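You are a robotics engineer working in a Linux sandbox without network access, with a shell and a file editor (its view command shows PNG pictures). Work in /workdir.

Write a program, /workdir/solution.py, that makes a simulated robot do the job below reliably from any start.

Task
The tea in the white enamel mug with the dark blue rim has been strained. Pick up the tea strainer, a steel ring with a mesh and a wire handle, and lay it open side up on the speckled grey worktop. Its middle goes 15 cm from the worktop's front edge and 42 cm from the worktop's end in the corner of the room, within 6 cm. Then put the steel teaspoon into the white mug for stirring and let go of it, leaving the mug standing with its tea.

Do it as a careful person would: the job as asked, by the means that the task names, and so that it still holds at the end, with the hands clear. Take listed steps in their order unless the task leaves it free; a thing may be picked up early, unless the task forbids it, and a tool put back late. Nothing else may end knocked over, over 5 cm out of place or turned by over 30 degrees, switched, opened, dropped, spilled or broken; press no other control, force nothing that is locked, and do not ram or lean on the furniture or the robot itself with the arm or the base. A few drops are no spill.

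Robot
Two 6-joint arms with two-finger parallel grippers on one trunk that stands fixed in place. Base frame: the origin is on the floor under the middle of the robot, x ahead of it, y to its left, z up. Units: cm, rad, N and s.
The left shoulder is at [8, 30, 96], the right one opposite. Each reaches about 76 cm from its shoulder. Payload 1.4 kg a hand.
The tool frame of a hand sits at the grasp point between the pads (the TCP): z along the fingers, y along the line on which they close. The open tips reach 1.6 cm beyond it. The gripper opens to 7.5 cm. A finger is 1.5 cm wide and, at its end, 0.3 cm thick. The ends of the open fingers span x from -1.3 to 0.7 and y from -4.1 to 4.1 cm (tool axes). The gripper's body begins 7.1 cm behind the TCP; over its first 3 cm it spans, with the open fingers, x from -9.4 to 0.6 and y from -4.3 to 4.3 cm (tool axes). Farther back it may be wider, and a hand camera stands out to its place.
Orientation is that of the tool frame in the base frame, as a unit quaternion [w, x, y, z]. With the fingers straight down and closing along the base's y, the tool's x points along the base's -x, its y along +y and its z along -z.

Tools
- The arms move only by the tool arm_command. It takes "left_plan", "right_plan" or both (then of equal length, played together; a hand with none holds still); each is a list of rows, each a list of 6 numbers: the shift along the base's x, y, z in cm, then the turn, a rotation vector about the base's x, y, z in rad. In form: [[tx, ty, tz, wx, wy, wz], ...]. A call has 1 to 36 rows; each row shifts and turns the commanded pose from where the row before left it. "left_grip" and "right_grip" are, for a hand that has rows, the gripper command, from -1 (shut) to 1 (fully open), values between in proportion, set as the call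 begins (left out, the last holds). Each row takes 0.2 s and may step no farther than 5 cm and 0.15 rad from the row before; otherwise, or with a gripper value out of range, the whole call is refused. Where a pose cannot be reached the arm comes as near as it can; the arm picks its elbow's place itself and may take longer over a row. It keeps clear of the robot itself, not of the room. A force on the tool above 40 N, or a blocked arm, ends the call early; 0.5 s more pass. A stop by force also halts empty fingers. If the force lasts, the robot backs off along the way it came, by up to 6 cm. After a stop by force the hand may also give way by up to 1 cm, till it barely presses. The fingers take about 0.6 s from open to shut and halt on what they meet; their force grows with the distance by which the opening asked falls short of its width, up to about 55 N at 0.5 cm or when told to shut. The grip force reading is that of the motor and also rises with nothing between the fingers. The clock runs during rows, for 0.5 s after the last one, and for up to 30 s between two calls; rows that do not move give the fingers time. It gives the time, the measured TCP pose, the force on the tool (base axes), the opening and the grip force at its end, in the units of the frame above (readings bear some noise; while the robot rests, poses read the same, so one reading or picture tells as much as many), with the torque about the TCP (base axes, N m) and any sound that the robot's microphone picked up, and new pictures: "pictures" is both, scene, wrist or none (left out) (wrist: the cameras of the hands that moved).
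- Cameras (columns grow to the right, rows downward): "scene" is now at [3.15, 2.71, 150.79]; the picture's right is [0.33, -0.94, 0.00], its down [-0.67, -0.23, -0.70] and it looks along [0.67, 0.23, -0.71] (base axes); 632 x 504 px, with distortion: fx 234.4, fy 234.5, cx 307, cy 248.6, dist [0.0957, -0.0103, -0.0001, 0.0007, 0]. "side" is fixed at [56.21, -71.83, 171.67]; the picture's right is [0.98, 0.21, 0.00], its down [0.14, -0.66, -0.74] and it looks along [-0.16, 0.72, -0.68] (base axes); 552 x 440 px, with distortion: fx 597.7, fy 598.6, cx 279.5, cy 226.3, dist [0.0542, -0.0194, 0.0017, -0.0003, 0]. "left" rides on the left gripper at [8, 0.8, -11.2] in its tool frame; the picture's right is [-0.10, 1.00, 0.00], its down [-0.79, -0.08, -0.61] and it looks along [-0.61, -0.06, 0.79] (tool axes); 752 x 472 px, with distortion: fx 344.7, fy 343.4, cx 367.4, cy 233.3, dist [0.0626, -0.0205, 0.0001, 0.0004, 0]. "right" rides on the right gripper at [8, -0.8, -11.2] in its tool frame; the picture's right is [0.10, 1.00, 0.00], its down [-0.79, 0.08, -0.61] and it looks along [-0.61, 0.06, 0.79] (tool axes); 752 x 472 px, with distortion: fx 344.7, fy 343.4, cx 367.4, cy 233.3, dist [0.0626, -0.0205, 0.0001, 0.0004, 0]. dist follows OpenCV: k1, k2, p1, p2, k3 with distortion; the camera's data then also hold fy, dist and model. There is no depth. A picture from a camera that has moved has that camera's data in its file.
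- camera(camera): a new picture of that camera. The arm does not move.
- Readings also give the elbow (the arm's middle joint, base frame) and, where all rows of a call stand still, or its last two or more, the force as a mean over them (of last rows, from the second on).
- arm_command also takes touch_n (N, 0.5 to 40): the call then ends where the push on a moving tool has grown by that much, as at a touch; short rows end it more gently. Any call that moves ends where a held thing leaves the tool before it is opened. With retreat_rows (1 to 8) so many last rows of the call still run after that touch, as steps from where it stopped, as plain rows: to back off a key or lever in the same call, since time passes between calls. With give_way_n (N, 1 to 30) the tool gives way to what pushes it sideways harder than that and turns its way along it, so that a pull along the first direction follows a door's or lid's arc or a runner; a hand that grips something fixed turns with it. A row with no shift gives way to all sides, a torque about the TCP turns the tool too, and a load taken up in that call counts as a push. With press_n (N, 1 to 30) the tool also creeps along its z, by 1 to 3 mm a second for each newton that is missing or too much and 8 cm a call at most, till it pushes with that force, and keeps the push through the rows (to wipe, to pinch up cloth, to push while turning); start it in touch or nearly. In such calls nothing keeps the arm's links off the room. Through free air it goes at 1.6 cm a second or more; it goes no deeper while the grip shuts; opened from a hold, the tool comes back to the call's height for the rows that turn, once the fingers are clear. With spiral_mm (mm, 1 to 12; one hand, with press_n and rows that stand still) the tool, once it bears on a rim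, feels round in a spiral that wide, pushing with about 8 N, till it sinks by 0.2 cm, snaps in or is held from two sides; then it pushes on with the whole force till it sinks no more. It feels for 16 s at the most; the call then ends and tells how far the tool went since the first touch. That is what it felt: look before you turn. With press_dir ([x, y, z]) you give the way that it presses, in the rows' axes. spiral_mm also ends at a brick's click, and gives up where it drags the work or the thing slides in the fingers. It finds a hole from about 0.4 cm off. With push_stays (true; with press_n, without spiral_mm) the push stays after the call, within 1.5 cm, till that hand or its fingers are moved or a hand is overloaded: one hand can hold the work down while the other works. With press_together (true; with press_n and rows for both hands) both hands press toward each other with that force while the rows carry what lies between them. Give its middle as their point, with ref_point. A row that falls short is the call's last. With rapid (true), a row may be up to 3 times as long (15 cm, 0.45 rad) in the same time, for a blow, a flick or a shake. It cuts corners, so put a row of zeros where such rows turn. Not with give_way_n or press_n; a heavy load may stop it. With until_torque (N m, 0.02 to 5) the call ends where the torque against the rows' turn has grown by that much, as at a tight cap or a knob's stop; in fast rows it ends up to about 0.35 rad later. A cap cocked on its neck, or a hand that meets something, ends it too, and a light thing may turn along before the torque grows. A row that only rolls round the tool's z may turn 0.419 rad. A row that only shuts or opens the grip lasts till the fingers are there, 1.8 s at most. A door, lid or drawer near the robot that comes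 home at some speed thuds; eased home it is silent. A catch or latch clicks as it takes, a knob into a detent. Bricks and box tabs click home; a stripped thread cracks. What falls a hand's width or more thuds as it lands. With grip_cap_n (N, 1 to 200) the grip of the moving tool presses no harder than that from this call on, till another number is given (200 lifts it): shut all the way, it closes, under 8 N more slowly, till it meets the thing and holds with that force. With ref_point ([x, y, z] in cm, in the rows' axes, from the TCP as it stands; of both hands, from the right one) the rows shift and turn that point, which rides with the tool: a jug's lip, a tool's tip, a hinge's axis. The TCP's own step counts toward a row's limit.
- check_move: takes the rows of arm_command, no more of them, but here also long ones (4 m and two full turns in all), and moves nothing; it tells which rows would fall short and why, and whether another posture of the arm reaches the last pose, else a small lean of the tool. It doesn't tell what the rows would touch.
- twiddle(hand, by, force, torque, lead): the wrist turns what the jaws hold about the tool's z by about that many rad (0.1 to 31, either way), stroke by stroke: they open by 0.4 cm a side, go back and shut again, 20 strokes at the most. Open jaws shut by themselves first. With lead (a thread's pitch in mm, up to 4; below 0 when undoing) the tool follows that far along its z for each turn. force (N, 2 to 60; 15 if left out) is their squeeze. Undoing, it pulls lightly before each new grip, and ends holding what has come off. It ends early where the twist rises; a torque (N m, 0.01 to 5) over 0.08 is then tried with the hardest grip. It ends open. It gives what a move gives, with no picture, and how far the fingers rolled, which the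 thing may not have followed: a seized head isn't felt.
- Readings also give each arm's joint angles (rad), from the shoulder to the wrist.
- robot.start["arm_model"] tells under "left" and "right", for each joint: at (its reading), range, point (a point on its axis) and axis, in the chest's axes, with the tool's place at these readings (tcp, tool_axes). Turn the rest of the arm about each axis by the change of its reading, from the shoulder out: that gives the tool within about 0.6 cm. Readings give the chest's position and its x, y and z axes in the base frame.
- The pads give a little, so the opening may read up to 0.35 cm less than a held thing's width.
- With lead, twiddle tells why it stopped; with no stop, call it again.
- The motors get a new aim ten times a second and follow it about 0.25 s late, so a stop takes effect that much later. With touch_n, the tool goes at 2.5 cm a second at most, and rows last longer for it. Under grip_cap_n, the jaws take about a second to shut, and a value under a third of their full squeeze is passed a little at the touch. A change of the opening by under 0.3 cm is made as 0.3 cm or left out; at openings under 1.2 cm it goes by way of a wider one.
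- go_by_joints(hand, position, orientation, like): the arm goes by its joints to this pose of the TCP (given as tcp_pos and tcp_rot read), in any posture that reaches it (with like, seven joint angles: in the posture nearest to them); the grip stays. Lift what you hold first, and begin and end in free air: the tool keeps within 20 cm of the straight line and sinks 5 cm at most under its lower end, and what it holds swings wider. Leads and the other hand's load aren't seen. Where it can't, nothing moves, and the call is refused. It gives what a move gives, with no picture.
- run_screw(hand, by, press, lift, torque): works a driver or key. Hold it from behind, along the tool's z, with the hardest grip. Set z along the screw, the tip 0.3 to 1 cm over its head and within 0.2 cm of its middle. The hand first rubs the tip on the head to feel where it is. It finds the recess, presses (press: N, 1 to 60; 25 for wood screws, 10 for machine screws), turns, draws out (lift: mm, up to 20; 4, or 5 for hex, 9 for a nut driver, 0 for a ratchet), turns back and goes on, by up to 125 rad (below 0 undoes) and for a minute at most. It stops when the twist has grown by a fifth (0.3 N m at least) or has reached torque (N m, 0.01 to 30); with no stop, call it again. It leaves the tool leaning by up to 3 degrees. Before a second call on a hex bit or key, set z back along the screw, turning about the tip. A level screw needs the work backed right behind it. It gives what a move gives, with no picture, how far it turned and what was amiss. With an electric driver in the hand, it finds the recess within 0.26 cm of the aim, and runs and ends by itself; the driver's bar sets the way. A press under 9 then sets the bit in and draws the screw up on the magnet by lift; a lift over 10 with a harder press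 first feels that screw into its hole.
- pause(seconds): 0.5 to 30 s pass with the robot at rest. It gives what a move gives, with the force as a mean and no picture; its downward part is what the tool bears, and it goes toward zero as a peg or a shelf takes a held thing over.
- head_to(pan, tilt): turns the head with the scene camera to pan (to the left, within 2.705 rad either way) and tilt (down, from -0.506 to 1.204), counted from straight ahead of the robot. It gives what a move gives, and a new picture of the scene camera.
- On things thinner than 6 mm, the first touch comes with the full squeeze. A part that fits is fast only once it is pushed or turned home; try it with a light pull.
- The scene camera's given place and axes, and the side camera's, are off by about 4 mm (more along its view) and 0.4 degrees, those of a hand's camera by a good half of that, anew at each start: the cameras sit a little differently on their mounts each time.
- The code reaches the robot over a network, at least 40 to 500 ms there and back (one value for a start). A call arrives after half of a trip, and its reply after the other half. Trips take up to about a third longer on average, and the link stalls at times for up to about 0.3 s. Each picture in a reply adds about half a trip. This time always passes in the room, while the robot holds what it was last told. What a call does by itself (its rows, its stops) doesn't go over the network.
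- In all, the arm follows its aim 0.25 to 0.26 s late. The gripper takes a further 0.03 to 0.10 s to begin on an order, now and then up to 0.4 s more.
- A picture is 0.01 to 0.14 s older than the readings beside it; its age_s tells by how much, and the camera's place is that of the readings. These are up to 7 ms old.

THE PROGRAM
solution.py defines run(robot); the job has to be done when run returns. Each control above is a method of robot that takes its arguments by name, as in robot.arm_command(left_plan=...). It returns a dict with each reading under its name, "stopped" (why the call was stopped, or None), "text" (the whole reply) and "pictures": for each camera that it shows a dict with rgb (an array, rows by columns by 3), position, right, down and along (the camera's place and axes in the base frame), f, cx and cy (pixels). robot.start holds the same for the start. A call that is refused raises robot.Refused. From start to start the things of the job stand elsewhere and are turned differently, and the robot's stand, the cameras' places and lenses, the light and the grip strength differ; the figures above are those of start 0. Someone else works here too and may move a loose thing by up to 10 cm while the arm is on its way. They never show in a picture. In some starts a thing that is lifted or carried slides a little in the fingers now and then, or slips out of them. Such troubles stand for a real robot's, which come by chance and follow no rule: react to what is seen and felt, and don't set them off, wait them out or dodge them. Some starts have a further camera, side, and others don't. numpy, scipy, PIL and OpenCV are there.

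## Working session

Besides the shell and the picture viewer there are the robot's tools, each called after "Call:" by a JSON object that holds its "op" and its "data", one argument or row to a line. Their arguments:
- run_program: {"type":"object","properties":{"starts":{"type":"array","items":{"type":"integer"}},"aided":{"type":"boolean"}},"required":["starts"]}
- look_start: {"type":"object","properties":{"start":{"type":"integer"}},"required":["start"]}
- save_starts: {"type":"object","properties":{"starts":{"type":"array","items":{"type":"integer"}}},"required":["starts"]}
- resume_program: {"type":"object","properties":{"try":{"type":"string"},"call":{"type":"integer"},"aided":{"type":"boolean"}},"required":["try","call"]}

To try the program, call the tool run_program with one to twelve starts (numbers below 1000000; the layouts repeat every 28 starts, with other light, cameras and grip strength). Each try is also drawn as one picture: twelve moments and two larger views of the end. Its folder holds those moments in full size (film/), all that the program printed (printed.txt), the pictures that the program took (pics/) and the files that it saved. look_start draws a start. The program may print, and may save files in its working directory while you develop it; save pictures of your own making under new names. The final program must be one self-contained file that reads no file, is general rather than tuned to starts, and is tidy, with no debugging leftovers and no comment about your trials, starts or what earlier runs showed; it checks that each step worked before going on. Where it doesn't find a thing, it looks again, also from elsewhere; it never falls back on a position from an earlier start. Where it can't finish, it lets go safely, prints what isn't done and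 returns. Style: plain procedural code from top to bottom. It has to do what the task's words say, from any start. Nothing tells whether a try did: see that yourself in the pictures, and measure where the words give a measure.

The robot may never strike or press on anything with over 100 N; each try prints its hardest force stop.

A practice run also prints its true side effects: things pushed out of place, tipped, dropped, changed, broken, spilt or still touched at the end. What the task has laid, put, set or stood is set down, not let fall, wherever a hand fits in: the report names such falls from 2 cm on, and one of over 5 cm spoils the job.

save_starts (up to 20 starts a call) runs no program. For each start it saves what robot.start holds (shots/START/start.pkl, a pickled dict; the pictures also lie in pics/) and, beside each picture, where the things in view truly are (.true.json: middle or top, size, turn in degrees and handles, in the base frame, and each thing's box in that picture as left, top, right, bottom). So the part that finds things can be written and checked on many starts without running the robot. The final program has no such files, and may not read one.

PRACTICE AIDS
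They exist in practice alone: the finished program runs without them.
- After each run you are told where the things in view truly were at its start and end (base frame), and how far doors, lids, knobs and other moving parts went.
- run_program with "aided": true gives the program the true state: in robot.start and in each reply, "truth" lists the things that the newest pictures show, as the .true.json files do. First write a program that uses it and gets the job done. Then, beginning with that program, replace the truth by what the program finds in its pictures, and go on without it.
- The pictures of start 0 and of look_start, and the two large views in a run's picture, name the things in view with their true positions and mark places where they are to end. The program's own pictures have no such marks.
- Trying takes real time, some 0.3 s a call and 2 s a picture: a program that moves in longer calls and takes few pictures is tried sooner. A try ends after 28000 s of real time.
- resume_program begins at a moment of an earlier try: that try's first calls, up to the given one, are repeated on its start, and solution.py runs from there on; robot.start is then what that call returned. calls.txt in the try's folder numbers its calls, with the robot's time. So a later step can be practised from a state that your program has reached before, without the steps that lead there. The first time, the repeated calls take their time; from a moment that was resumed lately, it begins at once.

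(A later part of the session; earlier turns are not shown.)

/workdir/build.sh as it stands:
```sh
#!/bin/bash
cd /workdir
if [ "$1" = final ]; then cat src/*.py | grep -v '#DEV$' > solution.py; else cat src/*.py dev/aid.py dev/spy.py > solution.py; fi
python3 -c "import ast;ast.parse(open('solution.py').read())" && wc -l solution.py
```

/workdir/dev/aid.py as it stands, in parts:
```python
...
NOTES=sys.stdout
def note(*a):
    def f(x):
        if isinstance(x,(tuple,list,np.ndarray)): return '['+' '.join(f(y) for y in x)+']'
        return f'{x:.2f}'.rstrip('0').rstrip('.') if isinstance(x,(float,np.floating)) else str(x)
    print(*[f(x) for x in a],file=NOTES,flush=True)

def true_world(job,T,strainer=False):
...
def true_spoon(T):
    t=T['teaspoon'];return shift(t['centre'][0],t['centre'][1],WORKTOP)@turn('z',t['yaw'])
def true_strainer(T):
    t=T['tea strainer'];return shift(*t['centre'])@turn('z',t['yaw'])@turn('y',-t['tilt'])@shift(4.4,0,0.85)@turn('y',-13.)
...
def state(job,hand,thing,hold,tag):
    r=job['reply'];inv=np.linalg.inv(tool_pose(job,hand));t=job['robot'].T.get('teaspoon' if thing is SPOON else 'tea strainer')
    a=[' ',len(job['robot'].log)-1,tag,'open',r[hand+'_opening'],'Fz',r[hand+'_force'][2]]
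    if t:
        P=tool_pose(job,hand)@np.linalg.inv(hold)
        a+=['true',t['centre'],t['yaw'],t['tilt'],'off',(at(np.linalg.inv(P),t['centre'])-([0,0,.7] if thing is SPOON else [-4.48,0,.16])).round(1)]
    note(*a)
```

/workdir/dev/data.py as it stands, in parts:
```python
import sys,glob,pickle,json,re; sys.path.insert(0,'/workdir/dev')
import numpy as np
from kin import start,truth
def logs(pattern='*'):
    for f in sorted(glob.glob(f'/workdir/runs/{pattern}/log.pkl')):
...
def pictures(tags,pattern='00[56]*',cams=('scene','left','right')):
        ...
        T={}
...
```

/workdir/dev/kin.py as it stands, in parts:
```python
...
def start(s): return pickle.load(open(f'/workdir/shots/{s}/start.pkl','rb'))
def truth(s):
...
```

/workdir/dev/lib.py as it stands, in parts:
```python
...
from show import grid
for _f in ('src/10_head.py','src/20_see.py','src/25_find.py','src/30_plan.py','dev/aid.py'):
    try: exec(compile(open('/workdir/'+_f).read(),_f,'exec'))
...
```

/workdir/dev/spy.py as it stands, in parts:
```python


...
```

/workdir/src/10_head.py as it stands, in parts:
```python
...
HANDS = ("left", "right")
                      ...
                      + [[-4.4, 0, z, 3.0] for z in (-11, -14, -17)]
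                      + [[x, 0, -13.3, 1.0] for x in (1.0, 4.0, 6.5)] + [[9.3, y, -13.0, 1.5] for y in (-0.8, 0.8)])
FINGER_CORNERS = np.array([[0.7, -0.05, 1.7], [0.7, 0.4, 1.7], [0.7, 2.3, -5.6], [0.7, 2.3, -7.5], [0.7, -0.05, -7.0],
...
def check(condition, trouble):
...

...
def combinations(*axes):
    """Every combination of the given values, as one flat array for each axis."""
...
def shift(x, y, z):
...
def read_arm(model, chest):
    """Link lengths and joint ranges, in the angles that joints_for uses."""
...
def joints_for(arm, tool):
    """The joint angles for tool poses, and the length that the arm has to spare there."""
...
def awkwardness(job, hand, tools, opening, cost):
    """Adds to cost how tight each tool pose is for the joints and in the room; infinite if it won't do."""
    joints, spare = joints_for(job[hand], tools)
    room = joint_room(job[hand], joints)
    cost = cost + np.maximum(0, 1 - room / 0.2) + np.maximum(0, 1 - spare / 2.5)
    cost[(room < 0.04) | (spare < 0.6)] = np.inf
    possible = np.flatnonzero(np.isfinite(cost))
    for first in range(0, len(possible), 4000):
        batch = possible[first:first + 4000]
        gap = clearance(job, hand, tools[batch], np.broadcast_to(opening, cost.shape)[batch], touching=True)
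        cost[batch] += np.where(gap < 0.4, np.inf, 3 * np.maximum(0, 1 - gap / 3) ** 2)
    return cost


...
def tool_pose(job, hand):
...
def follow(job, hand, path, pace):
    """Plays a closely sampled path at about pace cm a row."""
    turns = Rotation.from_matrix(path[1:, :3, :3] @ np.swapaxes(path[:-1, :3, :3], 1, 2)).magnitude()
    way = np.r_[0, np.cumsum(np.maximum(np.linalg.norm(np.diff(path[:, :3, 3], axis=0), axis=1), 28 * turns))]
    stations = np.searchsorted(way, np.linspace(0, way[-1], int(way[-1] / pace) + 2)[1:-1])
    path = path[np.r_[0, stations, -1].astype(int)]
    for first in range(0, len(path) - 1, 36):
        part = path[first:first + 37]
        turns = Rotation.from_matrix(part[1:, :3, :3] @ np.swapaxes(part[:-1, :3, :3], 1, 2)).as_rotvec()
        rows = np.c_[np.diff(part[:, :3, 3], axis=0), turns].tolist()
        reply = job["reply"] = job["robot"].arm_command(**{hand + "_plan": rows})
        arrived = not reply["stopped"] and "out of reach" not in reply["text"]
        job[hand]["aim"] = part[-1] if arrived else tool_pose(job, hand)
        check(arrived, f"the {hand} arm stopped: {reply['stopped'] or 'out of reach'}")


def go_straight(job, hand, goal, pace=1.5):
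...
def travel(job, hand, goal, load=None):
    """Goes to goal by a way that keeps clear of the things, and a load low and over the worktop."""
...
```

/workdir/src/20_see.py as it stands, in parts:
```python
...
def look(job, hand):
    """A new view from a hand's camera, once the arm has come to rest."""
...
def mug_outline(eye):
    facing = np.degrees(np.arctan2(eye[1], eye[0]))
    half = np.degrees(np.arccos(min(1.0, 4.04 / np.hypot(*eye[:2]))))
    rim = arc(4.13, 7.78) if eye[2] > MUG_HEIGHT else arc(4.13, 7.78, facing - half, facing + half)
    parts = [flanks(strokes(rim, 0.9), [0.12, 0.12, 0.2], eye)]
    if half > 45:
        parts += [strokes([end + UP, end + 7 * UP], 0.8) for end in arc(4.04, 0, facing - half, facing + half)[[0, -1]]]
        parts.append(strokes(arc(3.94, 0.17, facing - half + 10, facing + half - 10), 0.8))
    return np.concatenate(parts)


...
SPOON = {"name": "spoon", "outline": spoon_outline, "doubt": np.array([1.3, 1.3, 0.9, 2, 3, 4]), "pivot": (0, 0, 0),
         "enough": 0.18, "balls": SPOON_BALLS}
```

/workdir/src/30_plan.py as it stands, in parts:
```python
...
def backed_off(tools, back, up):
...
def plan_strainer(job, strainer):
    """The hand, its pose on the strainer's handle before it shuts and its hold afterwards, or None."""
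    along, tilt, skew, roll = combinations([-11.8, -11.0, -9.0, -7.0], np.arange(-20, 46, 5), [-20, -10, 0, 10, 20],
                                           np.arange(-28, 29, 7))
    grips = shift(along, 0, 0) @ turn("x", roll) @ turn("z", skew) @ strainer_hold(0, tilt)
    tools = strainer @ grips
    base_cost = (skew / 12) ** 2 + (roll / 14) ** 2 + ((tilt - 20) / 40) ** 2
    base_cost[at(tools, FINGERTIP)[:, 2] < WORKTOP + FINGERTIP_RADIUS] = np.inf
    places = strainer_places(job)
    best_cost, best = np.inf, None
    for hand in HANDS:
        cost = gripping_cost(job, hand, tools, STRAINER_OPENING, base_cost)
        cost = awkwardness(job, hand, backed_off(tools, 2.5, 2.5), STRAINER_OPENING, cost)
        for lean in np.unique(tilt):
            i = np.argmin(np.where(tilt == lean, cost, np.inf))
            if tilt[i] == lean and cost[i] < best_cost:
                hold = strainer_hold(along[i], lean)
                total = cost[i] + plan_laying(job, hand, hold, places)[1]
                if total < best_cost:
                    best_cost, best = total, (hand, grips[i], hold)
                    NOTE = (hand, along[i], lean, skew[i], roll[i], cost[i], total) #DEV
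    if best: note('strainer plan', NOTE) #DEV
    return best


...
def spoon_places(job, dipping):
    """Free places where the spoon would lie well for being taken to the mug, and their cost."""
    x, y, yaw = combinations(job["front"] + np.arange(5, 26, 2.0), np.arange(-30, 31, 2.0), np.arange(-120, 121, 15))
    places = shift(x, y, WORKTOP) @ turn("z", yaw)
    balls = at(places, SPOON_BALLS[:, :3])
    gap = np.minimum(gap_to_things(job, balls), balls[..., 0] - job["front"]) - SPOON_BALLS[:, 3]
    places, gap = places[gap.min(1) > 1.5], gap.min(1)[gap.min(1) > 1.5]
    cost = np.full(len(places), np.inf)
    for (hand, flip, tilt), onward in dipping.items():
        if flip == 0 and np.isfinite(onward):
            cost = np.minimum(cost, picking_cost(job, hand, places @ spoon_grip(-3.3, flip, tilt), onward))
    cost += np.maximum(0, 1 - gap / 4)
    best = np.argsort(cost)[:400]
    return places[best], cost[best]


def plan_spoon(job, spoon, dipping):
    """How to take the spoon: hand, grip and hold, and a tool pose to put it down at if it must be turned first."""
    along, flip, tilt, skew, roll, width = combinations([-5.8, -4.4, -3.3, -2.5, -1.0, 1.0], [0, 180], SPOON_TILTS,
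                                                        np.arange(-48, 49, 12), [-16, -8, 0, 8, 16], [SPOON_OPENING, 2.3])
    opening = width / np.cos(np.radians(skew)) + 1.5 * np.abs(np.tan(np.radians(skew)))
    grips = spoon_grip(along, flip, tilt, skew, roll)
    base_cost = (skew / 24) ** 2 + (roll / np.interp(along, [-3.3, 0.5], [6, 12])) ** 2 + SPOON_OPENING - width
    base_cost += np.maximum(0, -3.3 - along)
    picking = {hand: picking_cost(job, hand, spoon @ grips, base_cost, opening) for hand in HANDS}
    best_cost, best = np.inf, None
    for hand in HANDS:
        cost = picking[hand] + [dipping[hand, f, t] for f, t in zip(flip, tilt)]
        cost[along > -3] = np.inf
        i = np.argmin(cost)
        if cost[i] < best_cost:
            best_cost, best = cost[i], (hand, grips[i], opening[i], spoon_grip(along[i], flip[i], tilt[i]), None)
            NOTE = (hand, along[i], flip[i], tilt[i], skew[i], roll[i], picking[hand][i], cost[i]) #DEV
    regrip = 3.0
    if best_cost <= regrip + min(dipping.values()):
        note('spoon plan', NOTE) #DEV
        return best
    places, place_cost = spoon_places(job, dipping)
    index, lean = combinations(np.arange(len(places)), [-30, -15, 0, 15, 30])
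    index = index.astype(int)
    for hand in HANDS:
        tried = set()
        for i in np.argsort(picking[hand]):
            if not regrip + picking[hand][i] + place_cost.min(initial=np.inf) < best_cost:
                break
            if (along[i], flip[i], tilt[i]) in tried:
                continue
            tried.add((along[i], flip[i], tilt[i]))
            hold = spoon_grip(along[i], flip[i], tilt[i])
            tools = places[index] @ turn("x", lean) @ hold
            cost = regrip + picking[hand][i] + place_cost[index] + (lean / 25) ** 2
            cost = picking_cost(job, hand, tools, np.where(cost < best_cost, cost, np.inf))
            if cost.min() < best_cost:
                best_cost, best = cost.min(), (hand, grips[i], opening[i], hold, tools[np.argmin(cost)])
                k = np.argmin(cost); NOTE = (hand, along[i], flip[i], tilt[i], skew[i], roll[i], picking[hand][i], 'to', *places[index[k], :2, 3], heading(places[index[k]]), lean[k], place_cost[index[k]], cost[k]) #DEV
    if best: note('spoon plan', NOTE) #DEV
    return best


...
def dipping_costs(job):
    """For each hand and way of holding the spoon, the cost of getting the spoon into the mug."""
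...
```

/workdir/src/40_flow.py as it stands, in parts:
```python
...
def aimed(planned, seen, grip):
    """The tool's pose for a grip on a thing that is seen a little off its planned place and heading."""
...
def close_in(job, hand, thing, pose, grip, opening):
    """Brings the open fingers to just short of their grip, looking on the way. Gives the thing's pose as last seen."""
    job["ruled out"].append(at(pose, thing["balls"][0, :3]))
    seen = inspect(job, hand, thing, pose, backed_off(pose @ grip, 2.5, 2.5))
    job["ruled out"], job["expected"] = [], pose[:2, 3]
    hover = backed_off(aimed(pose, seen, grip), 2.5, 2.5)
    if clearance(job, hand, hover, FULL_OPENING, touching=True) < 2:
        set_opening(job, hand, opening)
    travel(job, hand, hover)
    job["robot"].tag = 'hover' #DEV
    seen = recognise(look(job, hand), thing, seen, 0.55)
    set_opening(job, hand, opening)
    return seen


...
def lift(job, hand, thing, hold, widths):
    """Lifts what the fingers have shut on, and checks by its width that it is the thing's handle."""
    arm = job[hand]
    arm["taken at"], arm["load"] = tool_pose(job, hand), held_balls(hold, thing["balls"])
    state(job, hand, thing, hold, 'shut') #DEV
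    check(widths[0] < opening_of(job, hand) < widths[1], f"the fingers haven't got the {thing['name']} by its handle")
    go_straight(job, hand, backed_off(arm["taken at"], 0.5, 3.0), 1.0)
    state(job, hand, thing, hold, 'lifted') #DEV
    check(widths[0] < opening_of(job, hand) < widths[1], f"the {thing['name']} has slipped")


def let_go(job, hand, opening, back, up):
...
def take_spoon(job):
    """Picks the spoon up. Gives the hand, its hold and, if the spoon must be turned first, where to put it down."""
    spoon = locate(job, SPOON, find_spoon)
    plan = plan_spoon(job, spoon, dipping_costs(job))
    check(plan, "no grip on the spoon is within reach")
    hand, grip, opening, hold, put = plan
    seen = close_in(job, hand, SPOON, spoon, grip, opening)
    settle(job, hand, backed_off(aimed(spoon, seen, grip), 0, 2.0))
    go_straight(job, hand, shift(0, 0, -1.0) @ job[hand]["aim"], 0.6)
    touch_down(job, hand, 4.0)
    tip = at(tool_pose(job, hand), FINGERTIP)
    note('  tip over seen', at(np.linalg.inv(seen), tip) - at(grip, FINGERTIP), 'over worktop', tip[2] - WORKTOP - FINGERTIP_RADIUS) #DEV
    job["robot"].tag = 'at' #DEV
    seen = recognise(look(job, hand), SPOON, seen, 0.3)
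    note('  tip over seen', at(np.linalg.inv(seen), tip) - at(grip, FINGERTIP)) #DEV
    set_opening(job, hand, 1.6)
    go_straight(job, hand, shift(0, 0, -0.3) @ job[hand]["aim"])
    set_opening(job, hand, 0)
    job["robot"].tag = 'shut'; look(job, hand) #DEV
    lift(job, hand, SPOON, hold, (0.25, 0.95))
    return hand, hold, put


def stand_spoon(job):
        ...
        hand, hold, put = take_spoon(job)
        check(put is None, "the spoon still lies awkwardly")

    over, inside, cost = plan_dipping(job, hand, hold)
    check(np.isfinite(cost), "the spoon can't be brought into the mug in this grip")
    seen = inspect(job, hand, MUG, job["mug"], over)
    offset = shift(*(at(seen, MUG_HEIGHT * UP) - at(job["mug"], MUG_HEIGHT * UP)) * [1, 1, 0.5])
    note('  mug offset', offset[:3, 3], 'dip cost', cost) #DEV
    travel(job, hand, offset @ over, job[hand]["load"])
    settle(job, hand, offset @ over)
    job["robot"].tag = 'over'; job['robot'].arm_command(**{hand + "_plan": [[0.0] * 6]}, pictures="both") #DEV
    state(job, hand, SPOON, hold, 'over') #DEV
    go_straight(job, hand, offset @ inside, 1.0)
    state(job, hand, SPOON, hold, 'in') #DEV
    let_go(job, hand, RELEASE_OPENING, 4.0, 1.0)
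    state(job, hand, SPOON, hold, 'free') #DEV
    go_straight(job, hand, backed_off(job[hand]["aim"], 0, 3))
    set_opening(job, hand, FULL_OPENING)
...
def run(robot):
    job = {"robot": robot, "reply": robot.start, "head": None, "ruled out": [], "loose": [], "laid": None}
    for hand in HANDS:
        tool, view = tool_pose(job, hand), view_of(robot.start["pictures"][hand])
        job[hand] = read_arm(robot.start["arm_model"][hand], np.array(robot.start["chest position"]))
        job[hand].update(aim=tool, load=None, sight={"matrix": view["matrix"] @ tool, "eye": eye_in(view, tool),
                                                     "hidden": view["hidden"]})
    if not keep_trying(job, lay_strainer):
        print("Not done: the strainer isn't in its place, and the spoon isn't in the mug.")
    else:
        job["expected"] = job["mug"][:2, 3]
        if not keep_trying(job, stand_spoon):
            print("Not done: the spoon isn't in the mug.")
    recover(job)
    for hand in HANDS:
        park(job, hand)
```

```bash
cd /workdir && python3 - <<'E'
s=open('src/10_head.py').read()
s=s.replace('''    cost = cost + np.maximum(0, 1 - room / 0.2) + np.maximum(0, 1 - spare / 2.5)
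    cost[(room < 0.04) | (spare < 0.6)] = np.inf
''','''    cost = cost + 2.5 * np.maximum(0, 1 - room / 0.22) ** 2 + 3 * np.maximum(0, 1 - spare / 4) ** 2
    cost[(room < 0.05) | (spare < 1.1)] = np.inf
    for failed in job[hand]["failed"]:
        cost += 2 * np.maximum(0, 1 - np.linalg.norm(joints - failed, axis=-1) / 0.5)
''')
s=s.replace('''    for first in range(0, len(path) - 1, 36):
''','''    spare = joints_for(job[hand], path)[1]
    check(spare.min() > min(0.3, spare[0] - 0.05), f"the {hand} arm can't reach that far")
    for first in range(0, len(path) - 1, 36):
''')
s=s.replace("[9.3, y, -13.0, 1.5]","[9.3, y, -13.0, 1.8]")
open('src/10_head.py','w').write(s)
s=open('src/20_see.py').read()
s=s.replace("np.arccos(min(1.0, 4.04 / np.hypot(*eye[:2])))","np.arccos(4.04 / max(4.04, np.hypot(*eye[:2])))")
open('src/20_see.py','w').write(s)
s=open('src/30_plan.py').read()
s=s.replace("base_cost = (skew / 24) ** 2 + (roll / np.interp","base_cost = np.abs(skew) / 12 + (roll / np.interp")
s=s.replace("[-11.8, -11.0, -9.0, -7.0]","[-11.6, -10.8, -9.0, -7.0]")
s=s.replace("[-5.8, -4.4, -3.3, -2.5, -1.0, 1.0]","[-5.6, -4.4, -3.3, -2.2, -1.0, 1.0]").replace("base_cost += np.maximum(0, -3.3 - along)","base_cost += 0.5 * np.maximum(0, -3.3 - along) ** 2")
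open('src/30_plan.py','w').write(s)
s=open('src/40_flow.py').read()
s=s.replace("(0.25, 0.95)","(0.06, 0.95)").replace("aim=tool, load=None,","aim=tool, load=None, failed=[],")
s=s.replace('''    hover = backed_off(aimed(pose, seen, grip), 2.5, 2.5)
''','''    job[hand]["failed"].append(joints_for(job[hand], pose @ grip)[0])
    hover = backed_off(aimed(pose, seen, grip), 2.5, 2.5)
''')
s=s.replace('''f"the {thing['name']} has slipped")
''','''f"the {thing['name']} has slipped")
    arm["failed"] = []
''')
s=s.replace('''    job["robot"].tag = 'shut'; look(job, hand) #DEV
''','')
s=s.replace('''    travel(job, hand, offset @ over, job[hand]["load"])
''','''    state(job, hand, SPOON, hold, 'looked') #DEV
    travel(job, hand, offset @ over, job[hand]["load"])
''')
open('src/40_flow.py','w').write(s)
E
cat > dev/t3.py <<'E'
import lib,io
from lib import *
d=start(0);job={h:{**read_arm(d['arm_model'][h],np.array([0,0,96.])),'failed':[]} for h in HANDS}
for s in range(28):
    lib.NOTES=io.StringIO()
    T=truth(s);true_world(job,T);t=time.time()
    r=plan_strainer(job,true_strainer(T))
    if not r: note('NONE')
    true_world(job,T,True);t=time.time();dp=dipping_costs(job);t1=time.time()-t
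    r=plan_spoon(job,true_spoon(T),dp)
    if not r: note('NONE',min(dp.values()))
    print(s,lib.NOTES.getvalue().replace('\n',' ').replace(' plan',''))
E
python3 dev/t3.py; ./build.sh
```

```text
0 strainer [left -11.6 25 0 0 0.55 1.13] spoon [right -3.3 0 30 0 0 0.01 1.26] 
1 strainer [left -11.6 30 0 7 1.14 1.34] spoon [right -3.3 0 45 0 0 0 1.71] 
2 strainer [left -11.6 25 0 0 0.58 0.77] spoon [right -3.3 180 35 -24 8 4.76 7.45] 
3 strainer [left -11.6 25 0 0 0.55 0.76] spoon [right -3.3 0 30 0 0 0 1.28] 
4 strainer [left -11.6 25 0 7 0.81 1] spoon [right -3.3 0 40 0 0 0 1.75] 
5 strainer [left -11.6 35 0 0 0.94 2.89] spoon [right -1 180 35 0 0 0.46 to 43.4 12 -90 15 1.84 5.71] 
6 strainer [left -11.6 25 0 0 0.55 0.74] spoon [left -3.3 0 35 0 0 0 1.17] 
7 strainer [left -11.6 25 0 7 0.81 1.03] spoon [right -3.3 180 40 0 0 0.43 to 43.4 -8 -75 0 1.83 5.29] 
8 strainer [left -11.6 25 0 0 0.55 0.74] spoon [right -1 180 35 0 0 0.21 to 40.4 -12 -60 15 1.4 5.02] 
9 strainer [left -11.6 25 0 14 1.57 1.77] spoon [right -3.3 0 50 12 0 1.14 2.93] 
10 strainer [left -11.6 25 0 7 0.81 1.07] spoon [right 1 180 35 0 0 0 to 43.4 -8 -75 0 1.92 5.05] 
11 strainer [left -11.6 25 0 7 0.81 1.07] spoon [right 1 180 40 0 8 1.08 to 43.4 14 -90 15 1.46 6.37] 
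12 strainer [left -11.6 35 0 0 0.9 2.72] spoon [right -4.4 0 40 0 0 0.95 2.31] 
13 strainer [left -11.6 25 0 0 0.55 2.13] spoon [right -3.3 180 20 0 0 2.97 4.56] 
14 strainer [left -11.6 40 0 14 2.25 2.44] spoon [right -3.3 180 35 12 -8 3.81 6.5] 
15 strainer [left -11.6 25 0 7 0.81 1] spoon [right -3.3 0 35 0 0 0.03 1.47] 
16 strainer [left -11.6 25 0 7 0.81 1] spoon [right -3.3 0 45 0 0 0.29 1.74] 
17 strainer [left -11.6 40 10 21 4.45 4.67] NONE 1.82 
18 strainer [left -11.6 25 0 7 0.81 3.71] spoon [right -3.3 0 45 0 0 0.71 2.15] 
19 strainer [left -11.6 35 0 0 0.93 3.46] spoon [right -3.3 0 45 0 0 1 2.44] 
20 strainer [left -11.6 25 0 7 0.81 1] spoon [right -3.3 0 40 0 0 0 1.55] 
21 strainer [left -11.6 40 0 7 1.45 1.64] spoon [right -3.3 0 40 -24 0 2.58 4.4] 
22 strainer [left -11.6 45 0 14 2.4 2.59] spoon [right -3.3 0 45 -12 0 1.38 3.46] 
23 strainer [left -11.6 35 0 14 1.92 2.11] spoon [right -3.3 0 45 0 0 0 1.75] 
24 strainer [left -11.6 45 0 14 2.43 2.62] spoon [right -3.3 180 35 0 -16 9.87 12.56] 
25 strainer [left -11.6 25 0 7 0.81 2.05] spoon [right -3.3 180 35 0 0 1.41 to 43.4 16 -90 30 1.42 7.27] 
26 strainer [left -11.6 35 0 0 0.91 2.09] spoon [right -4.4 180 50 48 0 7.28 to 43.4 18 -90 15 1.55 14.36] 
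27 strainer [left -11.6 25 0 7 0.85 1.06] spoon [right -3.3 0 40 0 0 0 1.78] 
1225 solution.py
```

```bash
cd /workdir && cat > dev/t10.py <<'E'
from lib import *
d=start(0);job={h:read_arm(d['arm_model'][h],np.array([0,0,96.])) for h in HANDS}
R=[]
for n,L in logs('00[568]*'):
    for t,r,c in L:
        for h in HANDS:
            if h+'_plan' in c:
                sp=joints_for(job[h],tool_pose({'reply':r},h))[1];R.append([sp,np.hypot(*r[h+'_force'][:2]),r[h+'_joint angles'][3]])
R=np.array(R)
for a,b in zip([-9,0,.5,1,1.5,2,3,4,6,10],[0,.5,1,1.5,2,3,4,6,10,50]):
    m=(R[:,0]>=a)&(R[:,0]<b)
    if m.any(): note(a,b,m.sum(),np.percentile(R[m,1],[50,90,100]),R[m,2].mean())
print(job['left']['low'],job['left']['high'],job['left']['links'])
E
python3 dev/t10.py
python3 - <<'E'
s=open('/workdir/src/30_plan.py').read()
s=s.replace("np.arange(5, 26, 2.0), np.arange(-30, 31, 2.0), np.arange(-120, 121, 15))","np.arange(3.5, 26, 2.0), np.arange(-30, 31, 2.0), np.arange(-180, 180, 15))")
s=s.replace("if flip == 0 and np.isfinite(onward):","if np.isfinite(onward) and tilt >= 10:")
s=s.replace("best = np.argsort(cost)[:400]","best = np.argsort(cost)[:2000]")
s=s.replace("[-30, -15, 0, 15, 30]","np.arange(-45, 46, 15)").replace("(lean / 25) ** 2","(lean / 35) ** 2")
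open('/workdir/src/30_plan.py','w').write(s)
s=open('/workdir/dev/t3.py').read()
s=s.replace("range(28)","map(int,sys.argv[1:]) if sys.argv[1:] else range(28)").replace("print(s,lib","print(s,round(time.time()-t,1),lib")
open('/workdir/dev/t3.py','w').write(s)
E
python3 dev/t3.py 2 5 7 8 10 11 13 14 17 21 24 25 26 | sed 's/strainer[^]]*]//'
```

```text
-9 0 1 [1.53 1.53 1.53] 0.3
0 0.5 3 [1.32 3.41 3.93] 0.36
0.5 1 7 [4.81 13.35 14.4] 0.6
1 1.5 8 [8.29 13.21 15.4] 0.69
1.5 2 20 [4.74 9.82 10.87] 0.77
2 3 85 [6.33 11.72 14.8] 0.87
3 4 73 [5.37 8.71 13.79] 0.97
4 6 147 [4.02 8.9 12.9] 1.13
6 10 74 [2.91 6.85 10.59] 1.31
10 50 144 [1.68 4.67 8.37] 1.86
[-3.01949888 -0.48873666 -2.81409489 -1.77601521 -1.5359233  -2.0594793 ] [2.58301112 3.10664334 0.20532511 1.29576479 1.5358567  2.0595007 ] [26.40265676 25.22083178  7.39705258]
2 2.5  spoon [right 1 180 40 0 8 1.07 to 49.9 -14 -165 0 1.56 5.64] 
5 2.4  spoon [right -3.3 180 35 0 0 0.13 to 41.9 10 -90 15 1.8 5.12] 
7 2.5  spoon [right -3.3 180 40 0 0 0.43 to 41.9 14 -90 15 1.72 5.34] 
8 2.9  spoon [right 1 180 35 0 0 0 to 44.9 -12 -135 0 1.44 4.44] 
10 2.5  spoon [right 1 180 40 0 0 0 to 41.9 18 -90 15 1.75 4.93] 
11 2.1  spoon [right 1 180 40 0 8 1.08 to 47.9 -16 -165 0 1.92 6] 
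13 2.3  spoon [right -3.3 180 20 0 0 2.97 4.56] 
14 1.8  spoon [right -3.3 180 35 12 -8 3.81 6.5] 
17 1.5  spoon [right 1 180 35 0 -8 1.67 to 58.9 -8 -60 45 4.2 12.15] 
21 2.3  spoon [right -3.3 0 40 -24 0 2.58 4.4] 
24 1.9  spoon [right -3.3 180 35 0 -16 9.87 12.56] 
25 2.1  spoon [right -3.3 180 35 0 0 1.41 to 41.9 10 -90 15 1.79 6.39] 
26 1.8  spoon [right -4.4 180 50 48 0 7.28 to 47.9 -16 -180 0 2.04 12.62] 
```

```bash
cd /workdir && python3 - <<'E'
s=open('src/30_plan.py').read()
s=s.replace("cost += np.maximum(0, 1 - gap / 4)","cost += 2 * np.maximum(0, 1 - gap / 4.5)")
s=s.replace("""    index, lean = combinations(np.arange(len(places))""","""    place_cost += 0.05 * np.linalg.norm(places[:, :2, 3] - spoon[:2, 3], axis=1)
    index, lean = combinations(np.arange(len(places))""")
open('src/30_plan.py','w').write(s)
s=open('src/40_flow.py').read()
s=s.replace('''    go_straight(job, hand, shift(0, 0, -0.3) @ job[hand]["aim"])
''','''    go_straight(job, hand, shift(0, 0, -0.1 - opening / 2 * abs(grip[2, 1])) @ job[hand]["aim"])
''')
open('src/40_flow.py','w').write(s)
E
python3 dev/t3.py 2 5 7 8 10 11 13 14 17 21 24 25 26 | sed 's/strainer[^]]*]//'; ./build.sh
```

```text
2 2.2  spoon [right 1 180 40 0 8 1.07 to 51.9 -10 -150 0 2.05 6.12] 
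5 2.4  spoon [right -3.3 180 35 0 0 0.13 to 47.9 -12 -180 0 3.3 6.53] 
7 2.1  spoon [right -3.3 180 25 12 -8 3.4 5.86] 
8 2.2  spoon [right 1 180 35 0 0 0 to 50.9 -16 -180 0 1.87 4.87] 
10 2.0  spoon [right -3.3 180 25 0 -8 2.62 5.08] 
11 1.8  spoon [right 1 180 40 0 8 1.08 to 49.9 -16 -180 0 2.82 6.9] 
13 1.8  spoon [right -3.3 180 20 0 0 2.97 4.56] 
14 1.5  spoon [right -3.3 180 35 12 -8 3.81 6.5] 
17 1.3  spoon [right 1 180 35 0 -8 1.67 to 58.9 -8 -60 45 5.12 13.08] 
21 1.9  spoon [right -3.3 0 40 -24 0 2.58 4.4] 
24 1.7  spoon [right -3.3 180 35 0 -16 9.87 12.56] 
25 2.1  spoon [right -3.3 180 35 0 0 1.41 to 47.9 -12 -165 0 3.08 7.49] 
26 1.6  spoon [right -4.4 180 50 48 0 7.28 to 47.9 -16 -180 0 3.44 14.02] 
1226 solution.py
```

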